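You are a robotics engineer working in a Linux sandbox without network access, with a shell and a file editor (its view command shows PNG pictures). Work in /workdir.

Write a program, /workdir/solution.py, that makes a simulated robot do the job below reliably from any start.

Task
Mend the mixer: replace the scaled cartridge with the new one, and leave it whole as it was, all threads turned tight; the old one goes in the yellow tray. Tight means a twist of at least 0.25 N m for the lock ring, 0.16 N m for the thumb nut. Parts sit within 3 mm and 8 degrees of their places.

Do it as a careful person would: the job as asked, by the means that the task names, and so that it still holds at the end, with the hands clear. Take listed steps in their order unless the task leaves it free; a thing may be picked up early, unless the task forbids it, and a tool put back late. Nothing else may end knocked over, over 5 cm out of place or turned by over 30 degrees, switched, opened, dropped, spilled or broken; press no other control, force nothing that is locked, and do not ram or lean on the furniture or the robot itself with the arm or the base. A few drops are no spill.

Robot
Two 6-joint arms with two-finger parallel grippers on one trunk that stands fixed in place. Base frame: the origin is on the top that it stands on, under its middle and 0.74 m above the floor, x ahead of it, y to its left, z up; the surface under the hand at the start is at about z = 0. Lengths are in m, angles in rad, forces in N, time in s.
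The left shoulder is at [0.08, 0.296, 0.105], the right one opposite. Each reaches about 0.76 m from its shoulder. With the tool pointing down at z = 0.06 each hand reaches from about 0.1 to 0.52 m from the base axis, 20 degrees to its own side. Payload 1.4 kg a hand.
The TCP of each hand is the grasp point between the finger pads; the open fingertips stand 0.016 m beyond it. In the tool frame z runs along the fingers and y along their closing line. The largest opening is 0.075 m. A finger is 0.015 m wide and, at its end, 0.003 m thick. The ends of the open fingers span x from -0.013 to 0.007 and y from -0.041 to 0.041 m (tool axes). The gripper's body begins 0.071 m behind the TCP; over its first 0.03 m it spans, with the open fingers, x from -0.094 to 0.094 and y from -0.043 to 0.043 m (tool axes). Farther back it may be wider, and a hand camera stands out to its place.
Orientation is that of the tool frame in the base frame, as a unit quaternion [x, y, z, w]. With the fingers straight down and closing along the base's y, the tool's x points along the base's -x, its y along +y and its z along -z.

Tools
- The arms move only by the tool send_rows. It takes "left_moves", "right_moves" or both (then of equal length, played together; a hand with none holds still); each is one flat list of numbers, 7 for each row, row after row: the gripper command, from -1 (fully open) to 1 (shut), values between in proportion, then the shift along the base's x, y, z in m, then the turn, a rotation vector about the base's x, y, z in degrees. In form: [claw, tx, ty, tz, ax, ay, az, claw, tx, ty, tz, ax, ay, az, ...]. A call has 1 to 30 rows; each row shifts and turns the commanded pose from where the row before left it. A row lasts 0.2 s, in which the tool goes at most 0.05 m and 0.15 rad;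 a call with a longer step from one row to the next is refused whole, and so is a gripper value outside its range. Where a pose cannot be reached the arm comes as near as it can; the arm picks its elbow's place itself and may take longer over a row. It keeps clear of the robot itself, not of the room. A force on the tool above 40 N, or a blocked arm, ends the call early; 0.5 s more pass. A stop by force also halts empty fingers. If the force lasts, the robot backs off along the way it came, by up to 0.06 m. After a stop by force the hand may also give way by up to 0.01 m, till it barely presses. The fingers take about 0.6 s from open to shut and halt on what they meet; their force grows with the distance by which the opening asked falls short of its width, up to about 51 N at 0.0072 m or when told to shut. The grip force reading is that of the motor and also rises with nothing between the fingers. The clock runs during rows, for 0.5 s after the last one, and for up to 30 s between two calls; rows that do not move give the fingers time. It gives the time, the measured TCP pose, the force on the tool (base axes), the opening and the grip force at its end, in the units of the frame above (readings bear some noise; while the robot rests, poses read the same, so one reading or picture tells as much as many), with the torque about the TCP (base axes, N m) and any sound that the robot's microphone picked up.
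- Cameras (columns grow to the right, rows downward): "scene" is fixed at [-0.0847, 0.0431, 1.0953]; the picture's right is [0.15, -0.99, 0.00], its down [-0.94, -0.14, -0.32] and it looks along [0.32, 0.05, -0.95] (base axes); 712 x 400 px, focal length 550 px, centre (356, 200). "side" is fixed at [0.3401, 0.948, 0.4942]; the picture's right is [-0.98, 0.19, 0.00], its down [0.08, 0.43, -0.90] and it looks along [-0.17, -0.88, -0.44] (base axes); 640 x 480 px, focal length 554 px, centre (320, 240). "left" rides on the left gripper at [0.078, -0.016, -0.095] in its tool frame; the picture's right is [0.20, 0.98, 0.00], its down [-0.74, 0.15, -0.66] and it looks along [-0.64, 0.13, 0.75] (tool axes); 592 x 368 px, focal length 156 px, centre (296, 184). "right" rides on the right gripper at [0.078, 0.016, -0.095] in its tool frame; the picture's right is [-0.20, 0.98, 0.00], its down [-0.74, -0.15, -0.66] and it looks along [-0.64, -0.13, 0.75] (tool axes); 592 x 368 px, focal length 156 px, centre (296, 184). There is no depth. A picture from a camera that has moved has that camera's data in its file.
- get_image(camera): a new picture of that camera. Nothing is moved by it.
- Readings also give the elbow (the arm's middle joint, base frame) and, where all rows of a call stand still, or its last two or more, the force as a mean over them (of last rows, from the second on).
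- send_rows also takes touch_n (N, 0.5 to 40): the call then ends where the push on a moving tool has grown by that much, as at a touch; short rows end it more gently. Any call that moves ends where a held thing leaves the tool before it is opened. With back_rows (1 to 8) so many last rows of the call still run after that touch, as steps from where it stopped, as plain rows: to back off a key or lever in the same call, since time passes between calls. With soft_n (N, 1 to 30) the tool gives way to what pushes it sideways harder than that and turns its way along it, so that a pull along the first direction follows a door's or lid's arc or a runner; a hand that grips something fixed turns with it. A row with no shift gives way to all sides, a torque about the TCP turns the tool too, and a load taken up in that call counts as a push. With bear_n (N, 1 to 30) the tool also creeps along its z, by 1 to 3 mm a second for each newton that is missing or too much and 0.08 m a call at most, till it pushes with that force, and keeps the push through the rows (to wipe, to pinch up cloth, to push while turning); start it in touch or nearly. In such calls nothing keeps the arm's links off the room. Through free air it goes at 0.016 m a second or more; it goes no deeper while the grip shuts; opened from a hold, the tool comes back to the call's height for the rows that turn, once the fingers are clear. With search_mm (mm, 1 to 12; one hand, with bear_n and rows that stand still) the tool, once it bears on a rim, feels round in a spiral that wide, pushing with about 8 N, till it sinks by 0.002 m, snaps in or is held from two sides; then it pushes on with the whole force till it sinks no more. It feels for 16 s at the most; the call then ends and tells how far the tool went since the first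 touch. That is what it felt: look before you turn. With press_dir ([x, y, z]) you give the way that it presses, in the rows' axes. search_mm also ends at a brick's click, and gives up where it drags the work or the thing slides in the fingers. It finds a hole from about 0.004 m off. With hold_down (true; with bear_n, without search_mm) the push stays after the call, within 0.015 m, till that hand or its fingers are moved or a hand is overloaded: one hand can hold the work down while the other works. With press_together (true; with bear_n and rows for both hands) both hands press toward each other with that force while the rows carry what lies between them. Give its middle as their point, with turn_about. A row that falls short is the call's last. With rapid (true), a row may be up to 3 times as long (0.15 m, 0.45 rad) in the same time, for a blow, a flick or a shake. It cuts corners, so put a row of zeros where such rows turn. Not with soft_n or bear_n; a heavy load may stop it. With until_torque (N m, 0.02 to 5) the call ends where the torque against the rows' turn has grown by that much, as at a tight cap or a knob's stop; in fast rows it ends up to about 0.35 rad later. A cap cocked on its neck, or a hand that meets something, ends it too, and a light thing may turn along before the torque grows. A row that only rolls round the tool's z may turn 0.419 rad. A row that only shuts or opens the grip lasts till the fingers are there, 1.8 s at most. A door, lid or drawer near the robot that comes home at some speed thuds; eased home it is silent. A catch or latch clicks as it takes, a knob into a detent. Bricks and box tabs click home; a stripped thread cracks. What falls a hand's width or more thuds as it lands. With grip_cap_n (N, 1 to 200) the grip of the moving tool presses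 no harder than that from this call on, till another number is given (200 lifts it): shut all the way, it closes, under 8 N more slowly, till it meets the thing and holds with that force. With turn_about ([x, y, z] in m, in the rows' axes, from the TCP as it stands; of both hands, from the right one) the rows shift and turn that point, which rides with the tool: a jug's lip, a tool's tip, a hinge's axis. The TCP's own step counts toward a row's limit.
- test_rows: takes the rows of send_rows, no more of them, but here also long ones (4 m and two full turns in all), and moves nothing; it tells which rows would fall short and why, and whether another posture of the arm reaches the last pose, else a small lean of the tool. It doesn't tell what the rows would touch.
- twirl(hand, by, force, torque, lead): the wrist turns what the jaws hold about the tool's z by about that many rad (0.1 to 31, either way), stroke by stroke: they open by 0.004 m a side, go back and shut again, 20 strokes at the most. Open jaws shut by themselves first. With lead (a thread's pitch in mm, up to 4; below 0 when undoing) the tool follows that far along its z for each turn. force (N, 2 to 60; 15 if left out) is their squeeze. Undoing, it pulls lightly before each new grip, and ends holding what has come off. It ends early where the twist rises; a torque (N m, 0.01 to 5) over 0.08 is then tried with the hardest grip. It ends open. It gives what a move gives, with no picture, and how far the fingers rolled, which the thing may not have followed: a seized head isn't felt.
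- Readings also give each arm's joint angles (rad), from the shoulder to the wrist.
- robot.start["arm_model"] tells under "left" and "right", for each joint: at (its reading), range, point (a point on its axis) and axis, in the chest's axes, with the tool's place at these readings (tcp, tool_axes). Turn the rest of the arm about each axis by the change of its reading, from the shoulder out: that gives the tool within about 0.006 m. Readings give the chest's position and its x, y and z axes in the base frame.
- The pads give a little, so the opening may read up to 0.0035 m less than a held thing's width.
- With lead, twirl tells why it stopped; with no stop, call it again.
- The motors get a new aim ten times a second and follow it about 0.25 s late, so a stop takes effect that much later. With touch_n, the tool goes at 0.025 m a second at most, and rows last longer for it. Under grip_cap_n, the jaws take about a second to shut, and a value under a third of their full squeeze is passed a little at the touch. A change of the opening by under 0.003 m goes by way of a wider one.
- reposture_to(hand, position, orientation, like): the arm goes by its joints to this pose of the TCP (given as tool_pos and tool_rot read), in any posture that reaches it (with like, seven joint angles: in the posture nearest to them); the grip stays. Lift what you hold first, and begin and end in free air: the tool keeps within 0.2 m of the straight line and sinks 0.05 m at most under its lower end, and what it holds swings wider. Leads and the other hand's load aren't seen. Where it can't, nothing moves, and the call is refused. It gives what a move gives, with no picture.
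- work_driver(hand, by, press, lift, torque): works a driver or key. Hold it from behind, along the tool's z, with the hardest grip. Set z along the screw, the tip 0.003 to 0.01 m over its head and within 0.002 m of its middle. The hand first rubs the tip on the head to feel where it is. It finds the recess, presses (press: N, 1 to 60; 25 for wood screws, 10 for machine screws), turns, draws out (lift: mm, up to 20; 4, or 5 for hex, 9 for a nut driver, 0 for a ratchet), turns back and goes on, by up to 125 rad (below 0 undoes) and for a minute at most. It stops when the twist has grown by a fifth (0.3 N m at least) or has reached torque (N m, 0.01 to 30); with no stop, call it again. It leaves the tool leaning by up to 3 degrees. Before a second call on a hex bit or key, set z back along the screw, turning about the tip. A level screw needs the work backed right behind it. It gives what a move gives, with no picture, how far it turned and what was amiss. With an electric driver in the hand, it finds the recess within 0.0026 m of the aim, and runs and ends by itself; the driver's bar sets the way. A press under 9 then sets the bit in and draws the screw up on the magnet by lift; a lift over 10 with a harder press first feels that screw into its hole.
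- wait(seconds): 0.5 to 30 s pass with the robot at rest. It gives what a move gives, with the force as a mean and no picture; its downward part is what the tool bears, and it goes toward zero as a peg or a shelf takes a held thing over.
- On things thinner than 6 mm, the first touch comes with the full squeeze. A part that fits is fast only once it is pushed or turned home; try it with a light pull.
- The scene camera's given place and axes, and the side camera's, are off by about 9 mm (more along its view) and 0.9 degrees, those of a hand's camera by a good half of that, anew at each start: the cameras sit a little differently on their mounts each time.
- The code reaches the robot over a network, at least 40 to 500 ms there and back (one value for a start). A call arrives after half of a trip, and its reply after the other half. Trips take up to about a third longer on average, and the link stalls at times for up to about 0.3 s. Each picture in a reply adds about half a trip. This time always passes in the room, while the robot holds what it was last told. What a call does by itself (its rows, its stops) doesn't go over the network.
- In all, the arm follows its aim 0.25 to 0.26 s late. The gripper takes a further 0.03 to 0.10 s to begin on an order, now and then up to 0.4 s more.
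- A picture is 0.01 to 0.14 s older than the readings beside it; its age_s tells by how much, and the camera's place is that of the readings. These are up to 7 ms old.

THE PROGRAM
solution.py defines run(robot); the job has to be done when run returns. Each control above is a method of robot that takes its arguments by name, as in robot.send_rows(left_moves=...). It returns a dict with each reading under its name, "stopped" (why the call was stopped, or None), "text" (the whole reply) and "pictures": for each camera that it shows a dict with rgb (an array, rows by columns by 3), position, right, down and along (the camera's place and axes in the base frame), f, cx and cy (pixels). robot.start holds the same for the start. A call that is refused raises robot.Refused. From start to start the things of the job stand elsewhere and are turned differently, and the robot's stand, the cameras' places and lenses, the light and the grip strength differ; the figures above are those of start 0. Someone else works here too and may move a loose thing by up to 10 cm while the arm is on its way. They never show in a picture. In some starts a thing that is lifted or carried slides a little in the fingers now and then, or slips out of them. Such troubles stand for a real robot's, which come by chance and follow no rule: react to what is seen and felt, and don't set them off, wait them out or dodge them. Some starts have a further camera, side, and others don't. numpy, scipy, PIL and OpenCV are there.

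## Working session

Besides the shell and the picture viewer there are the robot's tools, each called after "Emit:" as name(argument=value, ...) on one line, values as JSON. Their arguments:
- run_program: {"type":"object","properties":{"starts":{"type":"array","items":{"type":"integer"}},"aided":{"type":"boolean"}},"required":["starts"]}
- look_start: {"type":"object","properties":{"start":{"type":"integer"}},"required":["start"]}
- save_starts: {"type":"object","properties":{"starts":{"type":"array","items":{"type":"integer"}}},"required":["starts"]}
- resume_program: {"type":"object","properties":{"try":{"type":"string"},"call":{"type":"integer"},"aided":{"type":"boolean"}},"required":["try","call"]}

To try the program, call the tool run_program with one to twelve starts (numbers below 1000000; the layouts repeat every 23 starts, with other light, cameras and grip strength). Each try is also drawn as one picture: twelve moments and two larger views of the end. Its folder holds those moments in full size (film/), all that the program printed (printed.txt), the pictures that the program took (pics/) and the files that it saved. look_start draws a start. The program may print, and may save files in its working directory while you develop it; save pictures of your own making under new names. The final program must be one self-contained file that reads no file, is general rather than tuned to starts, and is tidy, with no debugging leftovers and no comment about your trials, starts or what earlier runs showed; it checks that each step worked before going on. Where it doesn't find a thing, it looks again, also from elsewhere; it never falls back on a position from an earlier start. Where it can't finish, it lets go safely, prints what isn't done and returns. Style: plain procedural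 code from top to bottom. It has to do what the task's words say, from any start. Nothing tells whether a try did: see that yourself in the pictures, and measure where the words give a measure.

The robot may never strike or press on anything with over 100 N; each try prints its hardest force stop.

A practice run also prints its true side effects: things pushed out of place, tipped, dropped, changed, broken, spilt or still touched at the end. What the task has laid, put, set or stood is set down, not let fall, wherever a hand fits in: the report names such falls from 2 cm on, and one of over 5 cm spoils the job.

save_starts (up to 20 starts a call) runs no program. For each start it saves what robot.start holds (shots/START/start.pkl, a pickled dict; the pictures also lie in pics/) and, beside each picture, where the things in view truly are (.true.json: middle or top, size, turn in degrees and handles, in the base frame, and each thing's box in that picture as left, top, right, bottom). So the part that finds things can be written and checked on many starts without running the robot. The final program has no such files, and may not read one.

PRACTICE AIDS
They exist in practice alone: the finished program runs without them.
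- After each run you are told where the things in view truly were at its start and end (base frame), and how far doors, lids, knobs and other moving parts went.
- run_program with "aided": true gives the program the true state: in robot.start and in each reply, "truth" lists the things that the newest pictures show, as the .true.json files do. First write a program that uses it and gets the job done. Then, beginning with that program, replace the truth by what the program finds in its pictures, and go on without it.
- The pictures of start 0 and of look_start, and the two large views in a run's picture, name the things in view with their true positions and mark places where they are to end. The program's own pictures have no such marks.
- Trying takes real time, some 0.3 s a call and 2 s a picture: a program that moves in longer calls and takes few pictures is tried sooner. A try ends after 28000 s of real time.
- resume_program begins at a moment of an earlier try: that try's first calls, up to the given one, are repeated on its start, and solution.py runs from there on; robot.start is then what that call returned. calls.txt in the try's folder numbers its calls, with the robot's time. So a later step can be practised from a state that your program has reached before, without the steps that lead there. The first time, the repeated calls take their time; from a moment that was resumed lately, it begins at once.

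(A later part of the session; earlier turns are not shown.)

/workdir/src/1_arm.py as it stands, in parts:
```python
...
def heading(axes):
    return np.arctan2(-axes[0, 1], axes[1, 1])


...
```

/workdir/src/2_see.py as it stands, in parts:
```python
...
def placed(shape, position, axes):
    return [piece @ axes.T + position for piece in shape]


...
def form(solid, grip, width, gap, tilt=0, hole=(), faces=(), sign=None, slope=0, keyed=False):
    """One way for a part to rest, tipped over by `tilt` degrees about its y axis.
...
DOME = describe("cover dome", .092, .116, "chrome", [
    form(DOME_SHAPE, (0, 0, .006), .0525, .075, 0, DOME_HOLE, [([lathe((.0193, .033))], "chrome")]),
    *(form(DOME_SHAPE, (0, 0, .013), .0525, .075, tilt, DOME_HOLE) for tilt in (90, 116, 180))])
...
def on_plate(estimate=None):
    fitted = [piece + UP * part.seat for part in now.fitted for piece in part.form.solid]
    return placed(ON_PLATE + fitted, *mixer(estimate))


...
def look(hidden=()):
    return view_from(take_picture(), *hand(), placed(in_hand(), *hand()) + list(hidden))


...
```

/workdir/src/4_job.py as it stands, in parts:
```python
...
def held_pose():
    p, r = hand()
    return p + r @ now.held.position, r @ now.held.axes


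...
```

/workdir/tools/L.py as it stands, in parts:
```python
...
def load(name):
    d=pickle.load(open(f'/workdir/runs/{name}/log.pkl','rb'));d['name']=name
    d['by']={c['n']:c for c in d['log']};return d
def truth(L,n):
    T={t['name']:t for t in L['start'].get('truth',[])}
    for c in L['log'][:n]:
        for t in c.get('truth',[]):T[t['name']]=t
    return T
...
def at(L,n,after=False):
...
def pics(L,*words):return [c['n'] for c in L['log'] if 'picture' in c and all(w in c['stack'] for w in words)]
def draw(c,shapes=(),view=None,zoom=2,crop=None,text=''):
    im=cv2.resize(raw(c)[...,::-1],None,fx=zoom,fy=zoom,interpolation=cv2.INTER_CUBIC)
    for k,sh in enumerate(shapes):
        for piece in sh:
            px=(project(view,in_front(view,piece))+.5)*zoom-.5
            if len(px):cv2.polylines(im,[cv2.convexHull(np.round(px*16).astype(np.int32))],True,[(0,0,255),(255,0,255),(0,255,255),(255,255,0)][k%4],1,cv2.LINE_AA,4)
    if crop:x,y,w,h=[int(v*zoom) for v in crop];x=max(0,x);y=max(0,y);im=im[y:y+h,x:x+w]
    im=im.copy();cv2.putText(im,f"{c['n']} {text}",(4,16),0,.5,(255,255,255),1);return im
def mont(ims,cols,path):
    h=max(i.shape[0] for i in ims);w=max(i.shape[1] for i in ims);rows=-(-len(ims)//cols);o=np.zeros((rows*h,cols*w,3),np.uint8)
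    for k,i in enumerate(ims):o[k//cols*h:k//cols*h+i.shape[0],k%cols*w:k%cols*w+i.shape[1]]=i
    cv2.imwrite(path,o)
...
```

```bash
cd /workdir && python3 - <<'E'
exec(open('tools/L.py').read())
for name in ['035_start0','035_start17','035_start19','035_start2','035_start6']:
    L=load(name)
    for c in L['log']:
        if 'find_slot' in c['stack'] or ('is_seated' in c['stack'] and c['before'][0]['held'] and c['before'][0]['held']['part']=='new cartridge'):
            at(L,c['n'],True);t=truth(L,c['n'])['new cartridge']
            print(name,c['n'],c['stack'][-4:-1],'z %.1f'%(1000*held_pose()[0][2]),'yaw %.0f'%np.degrees(heading(held_pose()[1])),'true',t['centre'][2],t['yaw'],'Tz',c['left_ft_torque'][2],c['left_ft_force'][2])
E
grep -n "bearing" -B8 runs/034_start17/trace.txt | tail -30 | cut -c1-200
```

```text
035_start0 610 ['go', 'follow', 'send'] z 75.4 yaw 4 true 0.12 87.0 Tz -0.16 7.8
035_start0 611 ['go', 'follow', 'send'] z 75.2 yaw -2 true 0.119 81.0 Tz 0.14 8.9
035_start0 612 ['go', 'follow', 'send'] z 75.2 yaw 7 true 0.12 91.0 Tz -0.17 9.0
035_start0 613 ['go', 'follow', 'send'] z 75.1 yaw -6 true 0.119 77.0 Tz 0.22 10.7
035_start0 614 ['go', 'follow', 'send'] z 75.2 yaw 12 true 0.119 96.0 Tz -0.18 10.1
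035_start0 615 ['go', 'follow', 'send'] z 74.9 yaw -12 true 0.119 72.0 Tz 0.16 7.7
035_start0 616 ['go', 'follow', 'send'] z 75.1 yaw 19 true 0.119 102.0 Tz -0.17 7.2
035_start0 617 ['go', 'follow', 'send'] z 74.8 yaw -19 true 0.119 65.0 Tz 0.22 8.0
035_start0 618 ['go', 'follow', 'send'] z 74.7 yaw -20 true 0.119 64.0 Tz 0.14 10.3
035_start0 619 ['is_seated', 'relax', 'settle'] z 75.0 yaw -20 true 0.119 64.0 Tz 0.01 2.3
035_start0 627 ['is_seated', 'relax', 'settle'] z 103.1 yaw 0 true 0.147 84.0 Tz 0.0 1.4
035_start0 643 ['go', 'follow', 'send'] z 75.1 yaw 4 true 0.119 87.0 Tz -0.13 8.4
035_start0 644 ['go', 'follow', 'send'] z 74.8 yaw -2 true 0.119 81.0 Tz 0.17 10.8
035_start0 645 ['go', 'follow', 'send'] z 74.8 yaw 7 true 0.119 91.0 Tz -0.19 8.3
035_start0 646 ['go', 'follow', 'send'] z 74.8 yaw -6 true 0.119 77.0 Tz 0.16 11.7
035_start0 647 ['go', 'follow', 'send'] z 74.9 yaw 12 true 0.119 95.0 Tz -0.16 8.2
035_start0 648 ['go', 'follow', 'send'] z 74.5 yaw -12 true 0.119 71.0 Tz 0.14 8.2
035_start0 649 ['go', 'follow', 'send'] z 74.8 yaw 19 true 0.119 102.0 Tz -0.16 7.1
035_start0 650 ['go', 'follow', 'send'] z 74.4 yaw -18 true 0.119 65.0 Tz 0.19 8.6
035_start0 651 ['go', 'follow', 'send'] z 74.3 yaw -19 true 0.119 64.0 Tz 0.15 10.4
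035_start0 652 ['is_seated', 'relax', 'settle'] z 74.6 yaw -19 true 0.119 64.0 Tz 0.05 1.7
035_start0 668 ['go', 'follow', 'send'] z 75.1 yaw 3 true 0.119 87.0 Tz -0.14 8.3
035_start0 669 ['go', 'follow', 'send'] z 74.8 yaw -3 true 0.119 81.0 Tz 0.25 11.1
035_start0 670 ['go', 'follow', 'send'] z 74.8 yaw 7 true 0.119 91.0 Tz -0.21 8.6
035_start0 671 ['go', 'follow', 'send'] z 74.6 yaw -6 true 0.119 77.0 Tz 0.24 8.8
035_start0 672 ['go', 'follow', 'send'] z 74.9 yaw 12 true 0.119 95.0 Tz -0.19 8.5
035_start0 673 ['go', 'follow', 'send'] z 74.5 yaw -12 true 0.119 72.0 Tz 0.15 7.2
035_start0 674 ['go', 'follow', 'send'] z 74.9 yaw 19 true 0.119 102.0 Tz -0.19 8.0
035_start0 675 ['go', 'follow', 'send'] z 74.5 yaw -19 true 0.119 65.0 Tz 0.26 8.4
035_start0 676 ['go', 'follow', 'send'] z 74.3 yaw -19 true 0.119 64.0 Tz 0.12 11.2
--
420- 881   choose_grip [-110.    0.] roll -65
421- 888   recognise 3 [0.62] new cartridge/0 n=0 share 0.00 score 0.62 x [234.0,124.3,0.0] size 0.000 true-est [10.9,3.8,0.0] yaw 79 tilt 0 age 0
422- 888   track new cartridge/0 n=38 share 0.63 score 0.00 x [236.2,124.1,-0.8] size -0.003 true-est [9.0,2.9,0.8] yaw 79 tilt 0 age 0
423- 888   track new cartridge/0 n=30 share 0.62 score 0.00 x [235.3,125.0,1.1] size -0.011 true-est [10.1,2.6,-1.1] yaw 79 tilt 0 age 0
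424- 888   track new cartridge/0 n=58 share 0.53 score 0.00 x [236.0,125.7,1.9] size -0.014 true-est [10.0,1.6,-1.9] yaw 79 tilt 0 age 0
425- 888   track new cartridge/0 n=40 share 0.65 score 0.00 x [235.9,125.6,1.9] size -0.015 true-est [9.9,1.7,-1.9] yaw 79 tilt 0 age 0
426- 888   track new cartridge/0 n=31 share 0.62 score 0.00 x [235.8,125.4,2.0] size -0.014 true-est [9.9,1.9,-2.0] yaw 79 tilt 0 age 0
427- 888   track new cartridge/0 n=58 share 0.53 score 0.00 x [236.0,125.7,1.9] size -0.014 true-est [10.0,1.6,-1.9] yaw 79 tilt 0 age 0
428: 888   bearing 66 blue 0.13 true [79.0, 69.0]
--
441- 911   choose_grip [30. 13.] roll -53
442- 918   recognise 3 [0.94] new cartridge/0 n=0 share 0.00 score 0.94 x [88.4,557.3,0.0] size 0.000 true-est [-5.0,-19.5,145.0] yaw -90 tilt 26 age 20
443- 918   track new cartridge/0 n=95 share 0.78 score 0.00 x [89.5,557.3,-2.0] size -0.006 true-est [-4.8,-18.4,147.0] yaw -90 tilt 26 age 20
444- 918   track new cartridge/0 n=91 share 0.79 score 0.00 x [89.3,557.5,-2.9] size -0.009 true-est [-5.1,-18.5,147.9] yaw -90 tilt 26 age 20
445- 918   track new cartridge/0 n=82 share 0.69 score 0.00 x [88.4,557.3,-1.9] size -0.004 true-est [-5.0,-19.4,146.9] yaw -90 tilt 26 age 20
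446- 918   track new cartridge/0 n=94 share 0.78 score 0.00 x [89.3,557.1,-1.6] size -0.007 true-est [-4.7,-18.6,146.6] yaw -90 tilt 26 age 20
447- 918   track new cartridge/0 n=92 share 0.80 score 0.00 x [88.9,557.6,-2.2] size -0.011 true-est [-5.2,-18.9,147.2] yaw -90 tilt 26 age 20
448- 918   track new cartridge/0 n=83 share 0.69 score 0.00 x [88.4,557.2,-1.6] size -0.000 true-est [-4.9,-19.4,146.6] yaw -90 tilt 26 age 20
449: 918   bearing 166 blue 0.26 true [-90.0, 69.0]
--
490-1015   choose_grip [20. 13.] roll -45
491-1022   recognise 3 [0.89, 0.77] new cartridge/0 n=0 share 0.00 score 0.89 x [165.0,531.3,0.0] size 0.000 true-est [30.6,60.0,156.0] yaw 170 tilt 76 age 37
492-1022   track new cartridge/0 n=98 share 0.82 score 0.00 x [166.1,531.0,-2.0] size -0.006 true-est [30.7,61.1,158.0] yaw 170 tilt 76 age 37
493-1022   track new cartridge/0 n=86 share 0.72 score 0.00 x [166.1,531.0,-2.3] size -0.009 true-est [30.7,61.1,158.3] yaw 170 tilt 76 age 37
494-1022   track new cartridge/0 n=61 share 0.52 score 0.00 x [165.1,531.2,-1.5] size -0.010 true-est [30.8,60.1,157.5] yaw 170 tilt 76 age 37
495-1022   track new cartridge/0 n=100 share 0.84 score 0.00 x [165.7,530.8,-1.2] size -0.010 true-est [31.1,60.7,157.2] yaw 170 tilt 76 age 37
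496-1022   track new cartridge/0 n=86 share 0.72 score 0.00 x [165.7,531.2,-1.5] size -0.013 true-est [30.6,60.7,157.5] yaw 170 tilt 76 age 37
497-1022   track new cartridge/0 n=63 share 0.54 score 0.00 x [165.1,531.1,-1.3] size -0.007 true-est [30.8,60.1,157.3] yaw 170 tilt 76 age 37
498:1022   bearing 76 blue 0.21 true [170.0, 69.0]Traceback (most recent call last):
  File "<stdin>", line 7, in <module>
  File "<string>", line 33, in held_pose
AttributeError: 'NoneType' object has no attribute 'position'
```

```bash
cd /workdir && python3 - <<'E'
exec(open('tools/L.py').read())
for name in ['035_start17','035_start19','035_start2','035_start6']:
    L=load(name)
    for c in L['log']:
        if 'find_slot' in c['stack']:
            at(L,c['n'],True);t=truth(L,c['n'])['new cartridge']
            print(name,c['n'],c['stack'][-4:-1],'z %.1f'%(1000*held_pose()[0][2]),'yaw %.0f'%np.degrees(heading(held_pose()[1])),'true',t['centre'][2],t['yaw'],'Tz',c['left_ft_torque'][2],c['left_ft_force'][2])
E
for s in 6 8 17; do echo == $s; grep -v "locate\|track" runs/035_start$s/trace.txt | tail -75 | head -40 | cut -c1-170; done
```

```text
035_start17 528 ['go', 'follow', 'send'] z 69.3 yaw 4 true 0.113 -90.0 Tz -0.05 2.8
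035_start17 529 ['go', 'follow', 'send'] z 68.3 yaw 5 true 0.113 -89.0 Tz -0.11 9.3
035_start19 410 ['go', 'follow', 'send'] z 77.5 yaw 3 true 0.12 -95.0 Tz -0.12 11.1
035_start19 411 ['go', 'follow', 'send'] z 78.1 yaw -3 true 0.12 -101.0 Tz 0.11 7.6
035_start19 412 ['go', 'follow', 'send'] z 74.9 yaw 8 true 0.117 -90.0 Tz -0.06 -0.8
035_start19 413 ['go', 'follow', 'send'] z 70.8 yaw 8 true 0.113 -90.0 Tz -0.06 6.7
035_start19 414 ['go', 'follow', 'send'] z 70.7 yaw 8 true 0.113 -90.0 Tz -0.02 10.3
035_start2 558 ['go', 'follow', 'send'] z 71.6 yaw 4 true 0.113 -87.0 Tz -0.2 10.8
035_start2 559 ['go', 'follow', 'send'] z 72.3 yaw -3 true 0.114 -94.0 Tz 0.18 7.4
035_start2 560 ['go', 'follow', 'send'] z 72.0 yaw 7 true 0.113 -85.0 Tz -0.42 1.0
035_start2 561 ['go', 'follow', 'send'] z 71.6 yaw -5 true 0.113 -95.0 Tz 0.4 9.2
035_start2 562 ['go', 'follow', 'send'] z 71.3 yaw 9 true 0.113 -83.0 Tz -0.77 5.1
035_start2 563 ['go', 'follow', 'send'] z 71.9 yaw -9 true 0.113 -96.0 Tz 0.56 6.5
035_start2 564 ['go', 'follow', 'send'] z 71.2 yaw 17 true 0.113 -84.0 Tz -0.58 0.3
035_start2 565 ['go', 'follow', 'send'] z 71.9 yaw -15 true 0.113 -97.0 Tz 0.73 6.8
035_start6 545 ['go', 'follow', 'send'] z 77.9 yaw 4 true 0.12 -75.0 Tz -0.11 7.5
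035_start6 546 ['go', 'follow', 'send'] z 78.1 yaw -2 true 0.12 -81.0 Tz 0.13 7.1
035_start6 547 ['go', 'follow', 'send'] z 78.0 yaw 8 true 0.12 -71.0 Tz -0.14 9.0
035_start6 548 ['go', 'follow', 'send'] z 77.9 yaw -6 true 0.12 -85.0 Tz 0.12 7.0
035_start6 549 ['go', 'follow', 'send'] z 78.1 yaw 13 true 0.12 -66.0 Tz -0.12 6.8
035_start6 550 ['go', 'follow', 'send'] z 71.7 yaw -12 true 0.114 -90.0 Tz 0.08 2.8
035_start6 551 ['go', 'follow', 'send'] z 70.6 yaw -12 true 0.113 -91.0 Tz -0.01 11.0
== 6
1637     choose_grip [20. 13.] roll -3
1643     press_down True z 1.8 F [-1.5, 1.9, 8.0] 
1644     feel_table z -0.3 lowest 1.1 cover dome/0 n=33 share 0.49 score 0.00 x [349.9,422.5,-0.3] size 0.007 true-est [-14.6,9.2,0.8] yaw -0 tilt 0 age 0
1650     let_go cover dome [0.333, 0.426, 0.017] yaw 132.0 tilt 0 age 0
1654    search cover dome/0 n=0 share 0.00 score 0.90 x [351.0,426.0,0.0] size 0.000 true-est [-16.5,7.1,0.5] yaw -0 tilt 0 age 0
1654    choose_grip [20. 13.] roll -3
1661    recognise 3 [0.87] cover dome/0 n=0 share 0.00 score 0.87 x [351.3,423.3,0.0] size 0.000 true-est [-0.6,18.5,0.5] yaw -0 tilt 0 age 0
1661    inspect cover dome/0 n=40 share 0.58 score 0.00 x [350.5,424.0,-0.9] size 0.016 true-est [-1.1,17.6,1.4] yaw -0 tilt 0 age 0
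1661    take cover dome t=2575
1661     choose_grip [20. 13.] roll -3
1667     press_down True z 1.9 F [1.3, 1.6, 7.2] 
1668     feel_table z -0.6 lowest 1.1 cover dome/0 n=34 share 0.50 score 0.00 x [350.4,423.0,-0.6] size 0.009 true-est [-15.2,8.9,1.1] yaw -0 tilt 0 age 0
1674     let_go cover dome [0.333, 0.426, 0.017] yaw 132.0 tilt 0 age 0
1674    RAISE Mishap the cover dome cannot be picked up
1674  recover cover dome t=2592
1676   let_go cover dome [0.333, 0.426, 0.017] yaw 132.0 tilt 0 age 0
1676   stand_up cover dome t=2594
1680    recognise 1 [0.89, 0.82, 0.79, 0.67] cover dome/0 n=0 share 0.00 score 0.89 x [351.0,426.0,0.0] size 0.000 true-est [-16.6,7.0,0.5] yaw -0 tilt 0 age 0
1680    recognise 1 [0.88, 0.82, 0.79, 0.68] cover dome/0 n=0 share 0.00 score 0.88 x [351.0,425.0,0.0] size 0.000 true-est [-16.2,7.9,0.5] yaw -0 tilt 0 age 0
1680    recognise 1 [0.88, 0.81, 0.81, 0.66] cover dome/0 n=0 share 0.00 score 0.88 x [351.0,425.0,0.0] size 0.000 true-est [-16.2,7.9,0.5] yaw -0 tilt 0 age 0
1680    search cover dome/0 n=0 share 0.00 score 0.89 x [351.0,426.0,0.0] size 0.000 true-est [-16.6,7.0,0.5] yaw -0 tilt 0 age 0
1680    choose_grip [20. 13.] roll -3
1687    recognise 3 [0.86, 0.78, 0.76, 0.69] cover dome/0 n=0 share 0.00 score 0.86 x [351.7,423.7,0.0] size 0.000 true-est [-1.1,18.8,0.5] yaw -0 tilt 0 age 0
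1687    inspect cover dome/0 n=38 share 0.59 score 0.00 x [350.1,424.2,-0.5] size 0.007 true-est [-1.3,17.1,1.0] yaw -0 tilt 0 age 0
1687  put_on cover dome t=2612
1687   fetch cover dome t=2612
1692    search cover dome/0 n=0 share 0.00 score 0.88 x [351.0,424.0,0.0] size 0.000 true-est [-15.7,9.0,0.5] yaw -0 tilt 0 age 0
1692    choose_grip [20. 13.] roll -3
1699    recognise 3 [0.87] cover dome/0 n=0 share 0.00 score 0.87 x [351.0,424.0,0.0] size 0.000 true-est [-1.3,18.1,0.5] yaw -0 tilt 0 age 0
1699    inspect cover dome/0 n=41 share 0.62 score 0.00 x [350.0,424.2,-0.5] size 0.003 true-est [-1.3,17.1,1.0] yaw -0 tilt 0 age 0
1699    take cover dome t=2634
1699     choose_grip [20. 13.] roll -3
1705     press_down True z 1.7 F [-0.6, 0.2, 9.2] 
1706     feel_table z -0.4 lowest 1.0 cover dome/0 n=31 share 0.46 score 0.00 x [350.0,423.0,-0.4] size 0.006 true-est [-15.0,8.6,0.9] yaw -0 tilt 0 age 0
1711     let_go cover dome [0.333, 0.426, 0.017] yaw 132.0 tilt 0 age 0
1715    search cover dome/0 n=0 share 0.00 score 0.90 x [351.0,425.0,0.0] size 0.000 true-est [-16.1,8.0,0.5] yaw -0 tilt 0 age 0
1715    choose_grip [20. 13.] roll -3
1722    recognise 3 [0.87] cover dome/0 n=0 share 0.00 score 0.87 x [350.7,423.7,0.0] size 0.000 true-est [-0.9,17.8,0.5] yaw -0 tilt 0 age 0
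1722    inspect cover dome/0 n=39 share 0.58 score 0.00 x [350.1,424.2,-0.4] size 0.002 true-est [-1.4,17.2,0.9] yaw -0 tilt 0 age 0
1722    take cover dome t=2665
== 8
 680    recognise 1 [0.53, 0.75] new cartridge/90 n=0 share 0.00 score 0.75 x [81.4,625.4,0.0] size 0.000 true-est [2.5,-6.6,-0.7] yaw 1 tilt 90 age 0
 680    search new cartridge/90 n=0 share 0.00 score 0.75 x [81.4,625.4,0.0] size 0.000 true-est [2.5,-6.6,-0.7] yaw 1 tilt 90 age 0
 680    choose_grip [180.   0.] roll 74
 687    recognise 3 [0.66, 0.83] new cartridge/90 n=0 share 0.00 score 0.83 x [81.2,627.3,0.0] size 0.000 true-est [-6.5,-0.5,-0.7] yaw 1 tilt 90 age 0
 687    inspect new cartridge/90 n=0 share 0.00 score 0.83 x [81.2,627.3,0.0] size 0.000 true-est [-6.5,-0.5,-0.7] yaw 1 tilt 90 age 0
 687    take new cartridge t=1482
 687     choose_grip [180.   0.] roll 74
 694     press_down True z -0.7 F [-0.3, 2.1, 7.8] 
 695     feel_table z -0.5 lowest 1.0 new cartridge/90 n=0 share 0.00 score 0.83 x [81.2,627.3,-0.5] size 0.000 true-est [-5.5,-3.5,-0.1] yaw 1 tilt 90 age 0
 699     close_on True w 0.0363 f 56 hand [101.6,616.5,12.0]
 699     hold [-22.9,-0.0,12.4] HELD true-est [-5.3,-1.5,-0.2] yaw -2 tilt 90 age 0
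 700    tumble new cartridge t=1507
 712     free_spot [112.2,544.5,0.0]
 715     press_down True z 15.4 F [1.9, -1.0, 9.5] HELD true-est [9.3,-1.3,0.4] yaw -2 tilt 90 age 0
 720     close_on False w 0.0289 f 55 hand [111.9,538.8,28.0]
 723     let_go new cartridge [0.126, 0.519, 0.022] yaw -87.0 tilt 82 age 0
 727    recognise 1 [0.78, 0.84] new cartridge/90 n=0 share 0.00 score 0.84 x [163.2,519.0,0.0] size 0.000 true-est [1.7,-5.6,3.3] yaw -177 tilt 82 age 0
 727    recognise 1 [0.79, 0.8] new cartridge/90 n=0 share 0.00 score 0.80 x [167.5,514.7,-0.0] size 0.000 true-est [-2.8,-1.7,3.3] yaw -167 tilt 82 age 0
 727    search new cartridge/90 n=0 share 0.00 score 0.84 x [163.2,519.0,0.0] size 0.000 true-est [1.7,-5.6,3.3] yaw -177 tilt 82 age 0
 727    choose_grip [180.   0.] roll -65
 734    recognise 3 [0.73, 0.84] new cartridge/90 n=0 share 0.00 score 0.84 x [162.5,518.7,0.0] size 0.000 true-est [1.0,-6.5,3.3] yaw -177 tilt 82 age 0
 734    inspect new cartridge/90 n=0 share 0.00 score 0.84 x [162.5,518.7,0.0] size 0.000 true-est [1.0,-6.5,3.3] yaw -177 tilt 82 age 0
 734    take new cartridge t=1573
 734     choose_grip [180.   0.] roll -65
 739     press_down True z 9.3 F [-0.7, 0.1, 8.0] 
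 740     feel_table z 9.0 lowest 10.6 new cartridge/90 n=0 share 0.00 score 0.84 x [162.5,518.7,9.0] size 0.000 true-est [6.5,-1.7,-6.7] yaw 178 tilt 82 age 0
 744     close_on True w 0.0330 f 55 hand [140.6,519.1,23.5]
 744     hold [-21.9,-0.0,14.5] HELD true-est [6.5,1.0,-6.7] yaw 179 tilt 82 age 0
 745    tumble new cartridge t=1597
 757     free_spot [112.2,544.5,0.0]
 760     press_down True z 24.2 F [1.1, -0.5, 8.5] HELD true-est [6.9,-0.5,-5.5] yaw 180 tilt 81 age 0
 765     close_on False w 0.0001 f 41 hand [115.2,540.7,43.2]
 768     let_go new cartridge [0.187, 0.439, 0.017] yaw -64.0 tilt 90 age 0
 772    search none new cartridge [0.187, 0.439, 0.017] yaw -64.0 tilt 90 age 0
 775    search none new cartridge [0.187, 0.439, 0.017] yaw -64.0 tilt 90 age 0
 778    recognise 1 [0.83, 0.94] new cartridge/90 n=0 share 0.00 score 0.94 x [215.5,461.1,-0.0] size 0.000 true-est [5.1,-7.1,-1.7] yaw 176 tilt 90 age 0
 778    recognise 1 [0.83, 0.94] new cartridge/90 n=0 share 0.00 score 0.94 x [216.5,461.1,-0.0] size 0.000 true-est [4.5,-6.4,-1.7] yaw 176 tilt 90 age 0
 778    search new cartridge/90 n=0 share 0.00 score 0.94 x [216.5,461.1,-0.0] size 0.000 true-est [4.5,-6.4,-1.7] yaw 176 tilt 90 age 0
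 778    choose_grip [180.   0.] roll -16
 785    recognise 3 [0.76, 0.94] new cartridge/90 n=0 share 0.00 score 0.94 x [216.8,461.1,-0.0] size 0.000 true-est [-0.5,-7.4,-1.7] yaw 176 tilt 90 age 0
== 17
 855    recognise 1 [0.63, 0.68] handle/180 n=0 share 0.00 score 0.68 x [160.0,547.3,0.0] size 0.000 true-est [1.3,-10.4,4.0] yaw 89 tilt 90 age 0
 855    search handle/180 n=0 share 0.00 score 0.68 x [160.0,547.3,0.0] size 0.000 true-est [1.3,-10.4,4.0] yaw 89 tilt 90 age 0
 855    choose_grip [0. 0.] roll -8
 862    recognise 3 [0.58, 0.63] handle/180 n=0 share 0.00 score 0.63 x [159.5,548.8,0.0] size 0.000 true-est [-4.1,-4.4,4.0] yaw 99 tilt 90 age 0
 862    inspect handle/180 n=0 share 0.00 score 0.63 x [159.5,548.8,0.0] size 0.000 true-est [-4.1,-4.4,4.0] yaw 99 tilt 90 age 0
 862    take handle t=1544
 862     choose_grip [0. 0.] roll -18
 867     press_down True z -1.6 F [0.3, 3.5, 6.4] 
 868     feel_table z -1.7 lowest -0.2 handle/180 n=0 share 0.00 score 0.63 x [159.5,548.8,-1.7] size 0.000 true-est [2.7,-5.4,5.7] yaw 99 tilt 90 age 0
 871     close_on False w 0.0062 f 52 hand [180.0,573.2,-0.7]
 874     let_go handle [0.184, 0.575, 0.014] yaw 49.0 tilt 90 age 0
 878    recognise 1 [0.6, 0.65] handle/180 n=0 share 0.00 score 0.65 x [153.4,557.5,0.0] size 0.000 true-est [-2.8,-11.9,4.0] yaw 89 tilt 90 age 0
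 878    recognise 1 [0.6, 0.65] handle/180 n=0 share 0.00 score 0.65 x [152.4,556.5,0.0] size 0.000 true-est [-1.5,-12.4,4.0] yaw 89 tilt 90 age 0
 878    recognise 1 [0.6, 0.65] handle/180 n=0 share 0.00 score 0.65 x [153.4,556.5,0.0] size 0.000 true-est [-1.8,-11.5,4.0] yaw 89 tilt 90 age 0
 878    search handle/180 n=0 share 0.00 score 0.65 x [152.4,556.5,0.0] size 0.000 true-est [-1.5,-12.4,4.0] yaw 89 tilt 90 age 0
 878    choose_grip [0. 0.] roll -20
 885    recognise 3 [0.6, 0.65] handle/180 n=0 share 0.00 score 0.65 x [153.2,554.1,0.0] size 0.000 true-est [-1.8,-6.0,4.0] yaw 99 tilt 90 age 0
 885    inspect handle/180 n=0 share 0.00 score 0.65 x [153.2,554.1,0.0] size 0.000 true-est [-1.8,-6.0,4.0] yaw 99 tilt 90 age 0
 885    take handle t=1587
 885     choose_grip [0. 0.] roll -30
 891     press_down True z -1.7 F [0.1, 0.7, 5.4] 
 892     feel_table z -1.7 lowest -0.2 handle/180 n=0 share 0.00 score 0.65 x [153.2,554.1,-1.7] size 0.000 true-est [5.0,-3.8,5.7] yaw 99 tilt 90 age 0
 895     close_on False w 0.0060 f 52 hand [177.7,574.6,0.5]
 898     let_go handle [0.183, 0.578, 0.014] yaw 39.0 tilt 90 age 0
 902    recognise 1 [0.6, 0.65] handle/180 n=0 share 0.00 score 0.65 x [151.5,559.4,0.0] size 0.000 true-est [0.6,-7.3,4.0] yaw 89 tilt 90 age 0
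 902    recognise 1 [0.6, 0.65] handle/180 n=0 share 0.00 score 0.65 x [150.5,558.4,0.0] size 0.000 true-est [1.9,-7.8,4.0] yaw 89 tilt 90 age 0
 902    recognise 1 [0.6, 0.65] handle/180 n=0 share 0.00 score 0.65 x [150.5,559.4,0.0] size 0.000 true-est [0.9,-8.2,4.0] yaw 89 tilt 90 age 0
 902    search handle/180 n=0 share 0.00 score 0.65 x [150.5,558.4,0.0] size 0.000 true-est [1.9,-7.8,4.0] yaw 89 tilt 90 age 0
 902    choose_grip [0. 0.] roll -31
 909    recognise 3 [0.6, 0.65] handle/180 n=0 share 0.00 score 0.65 x [149.5,558.8,0.0] size 0.000 true-est [-2.9,-8.6,4.0] yaw 89 tilt 90 age 0
 909    inspect handle/180 n=0 share 0.00 score 0.65 x [149.5,558.8,0.0] size 0.000 true-est [-2.9,-8.6,4.0] yaw 89 tilt 90 age 0
 909    take handle t=1632
 909     choose_grip [0. 0.] roll -31
 914     press_down True z -1.8 F [0.7, 0.9, 7.6] 
 915     feel_table z -1.9 lowest -0.5 handle/180 n=0 share 0.00 score 0.65 x [149.5,558.8,-1.9] size 0.000 true-est [6.0,-6.8,5.9] yaw 89 tilt 90 age 0
 918     close_on False w 0.0064 f 52 hand [174.0,579.7,-0.8]
 921     let_go handle [0.179, 0.582, 0.014] yaw 39.0 tilt 90 age 0
 925    recognise 1 [0.52, 0.56] handle/180 n=0 share 0.00 score 0.56 x [144.5,566.4,0.0] size 0.000 true-est [-1.5,-11.1,4.0] yaw 89 tilt 90 age 0
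 925    recognise 1 [0.53, 0.57] handle/180 n=0 share 0.00 score 0.57 x [142.5,566.4,0.0] size 0.000 true-est [-0.8,-13.0,4.0] yaw 89 tilt 90 age 0
 925    recognise 1 [0.53, 0.57] handle/180 n=0 share 0.00 score 0.57 x [143.5,566.4,0.0] size 0.000 true-est [-1.1,-12.0,4.0] yaw 89 tilt 90 age 0
```

```bash
cd /workdir && awk '$1>=1650 && $1<=1675' runs/035_start6/trace.txt | cut -c1-170; python3 - <<'E'
exec(open('tools/L.py').read())
L=load('035_start6');ims=[]
for n in [n for n in pics(L) if 1655<n<1675]:
    at(L,n);v=look(on_plate())
    ims.append(draw(L['by'][n],[placed(DOME.form.faces[0][0],*DOME.place)],v,zoom=3,crop=(200,90,220,200)))
mont(ims,3,'v/a.png')
E
```

```text
1650     let_go cover dome [0.333, 0.426, 0.017] yaw 132.0 tilt 0 age 0
1654    search cover dome/0 n=0 share 0.00 score 0.90 x [351.0,426.0,0.0] size 0.000 true-est [-16.5,7.1,0.5] yaw -0 tilt 0 age 0
1654    choose_grip [20. 13.] roll -3
1661    recognise 3 [0.87] cover dome/0 n=0 share 0.00 score 0.87 x [351.3,423.3,0.0] size 0.000 true-est [-0.6,18.5,0.5] yaw -0 tilt 0 age 0
1661    track cover dome/0 n=50 share 0.74 score 0.00 x [350.3,422.3,0.1] size 0.001 true-est [0.6,17.6,0.4] yaw -0 tilt 0 age 0
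1661    track cover dome/0 n=39 share 0.59 score 0.00 x [351.2,423.6,-1.6] size 0.014 true-est [-0.9,18.3,2.1] yaw -0 tilt 0 age 0
1661    track cover dome/0 n=40 share 0.58 score 0.00 x [350.5,424.0,-0.9] size 0.016 true-est [-1.1,17.6,1.4] yaw -0 tilt 0 age 0
1661    inspect cover dome/0 n=40 share 0.58 score 0.00 x [350.5,424.0,-0.9] size 0.016 true-est [-1.1,17.6,1.4] yaw -0 tilt 0 age 0
1661    take cover dome t=2575
1661     choose_grip [20. 13.] roll -3
1663     track cover dome/0 n=34 share 0.50 score 0.00 x [350.6,423.1,-1.0] size 0.012 true-est [-15.5,8.8,1.5] yaw -0 tilt 0 age 0
1667     press_down True z 1.9 F [1.3, 1.6, 7.2] 
1668     feel_table z -0.6 lowest 1.1 cover dome/0 n=34 share 0.50 score 0.00 x [350.4,423.0,-0.6] size 0.009 true-est [-15.2,8.9,1.1] yaw -0 tilt 0 age 0
1671     track none
1674     let_go cover dome [0.333, 0.426, 0.017] yaw 132.0 tilt 0 age 0
1674    RAISE Mishap the cover dome cannot be picked up
1674  recover cover dome t=2592
```

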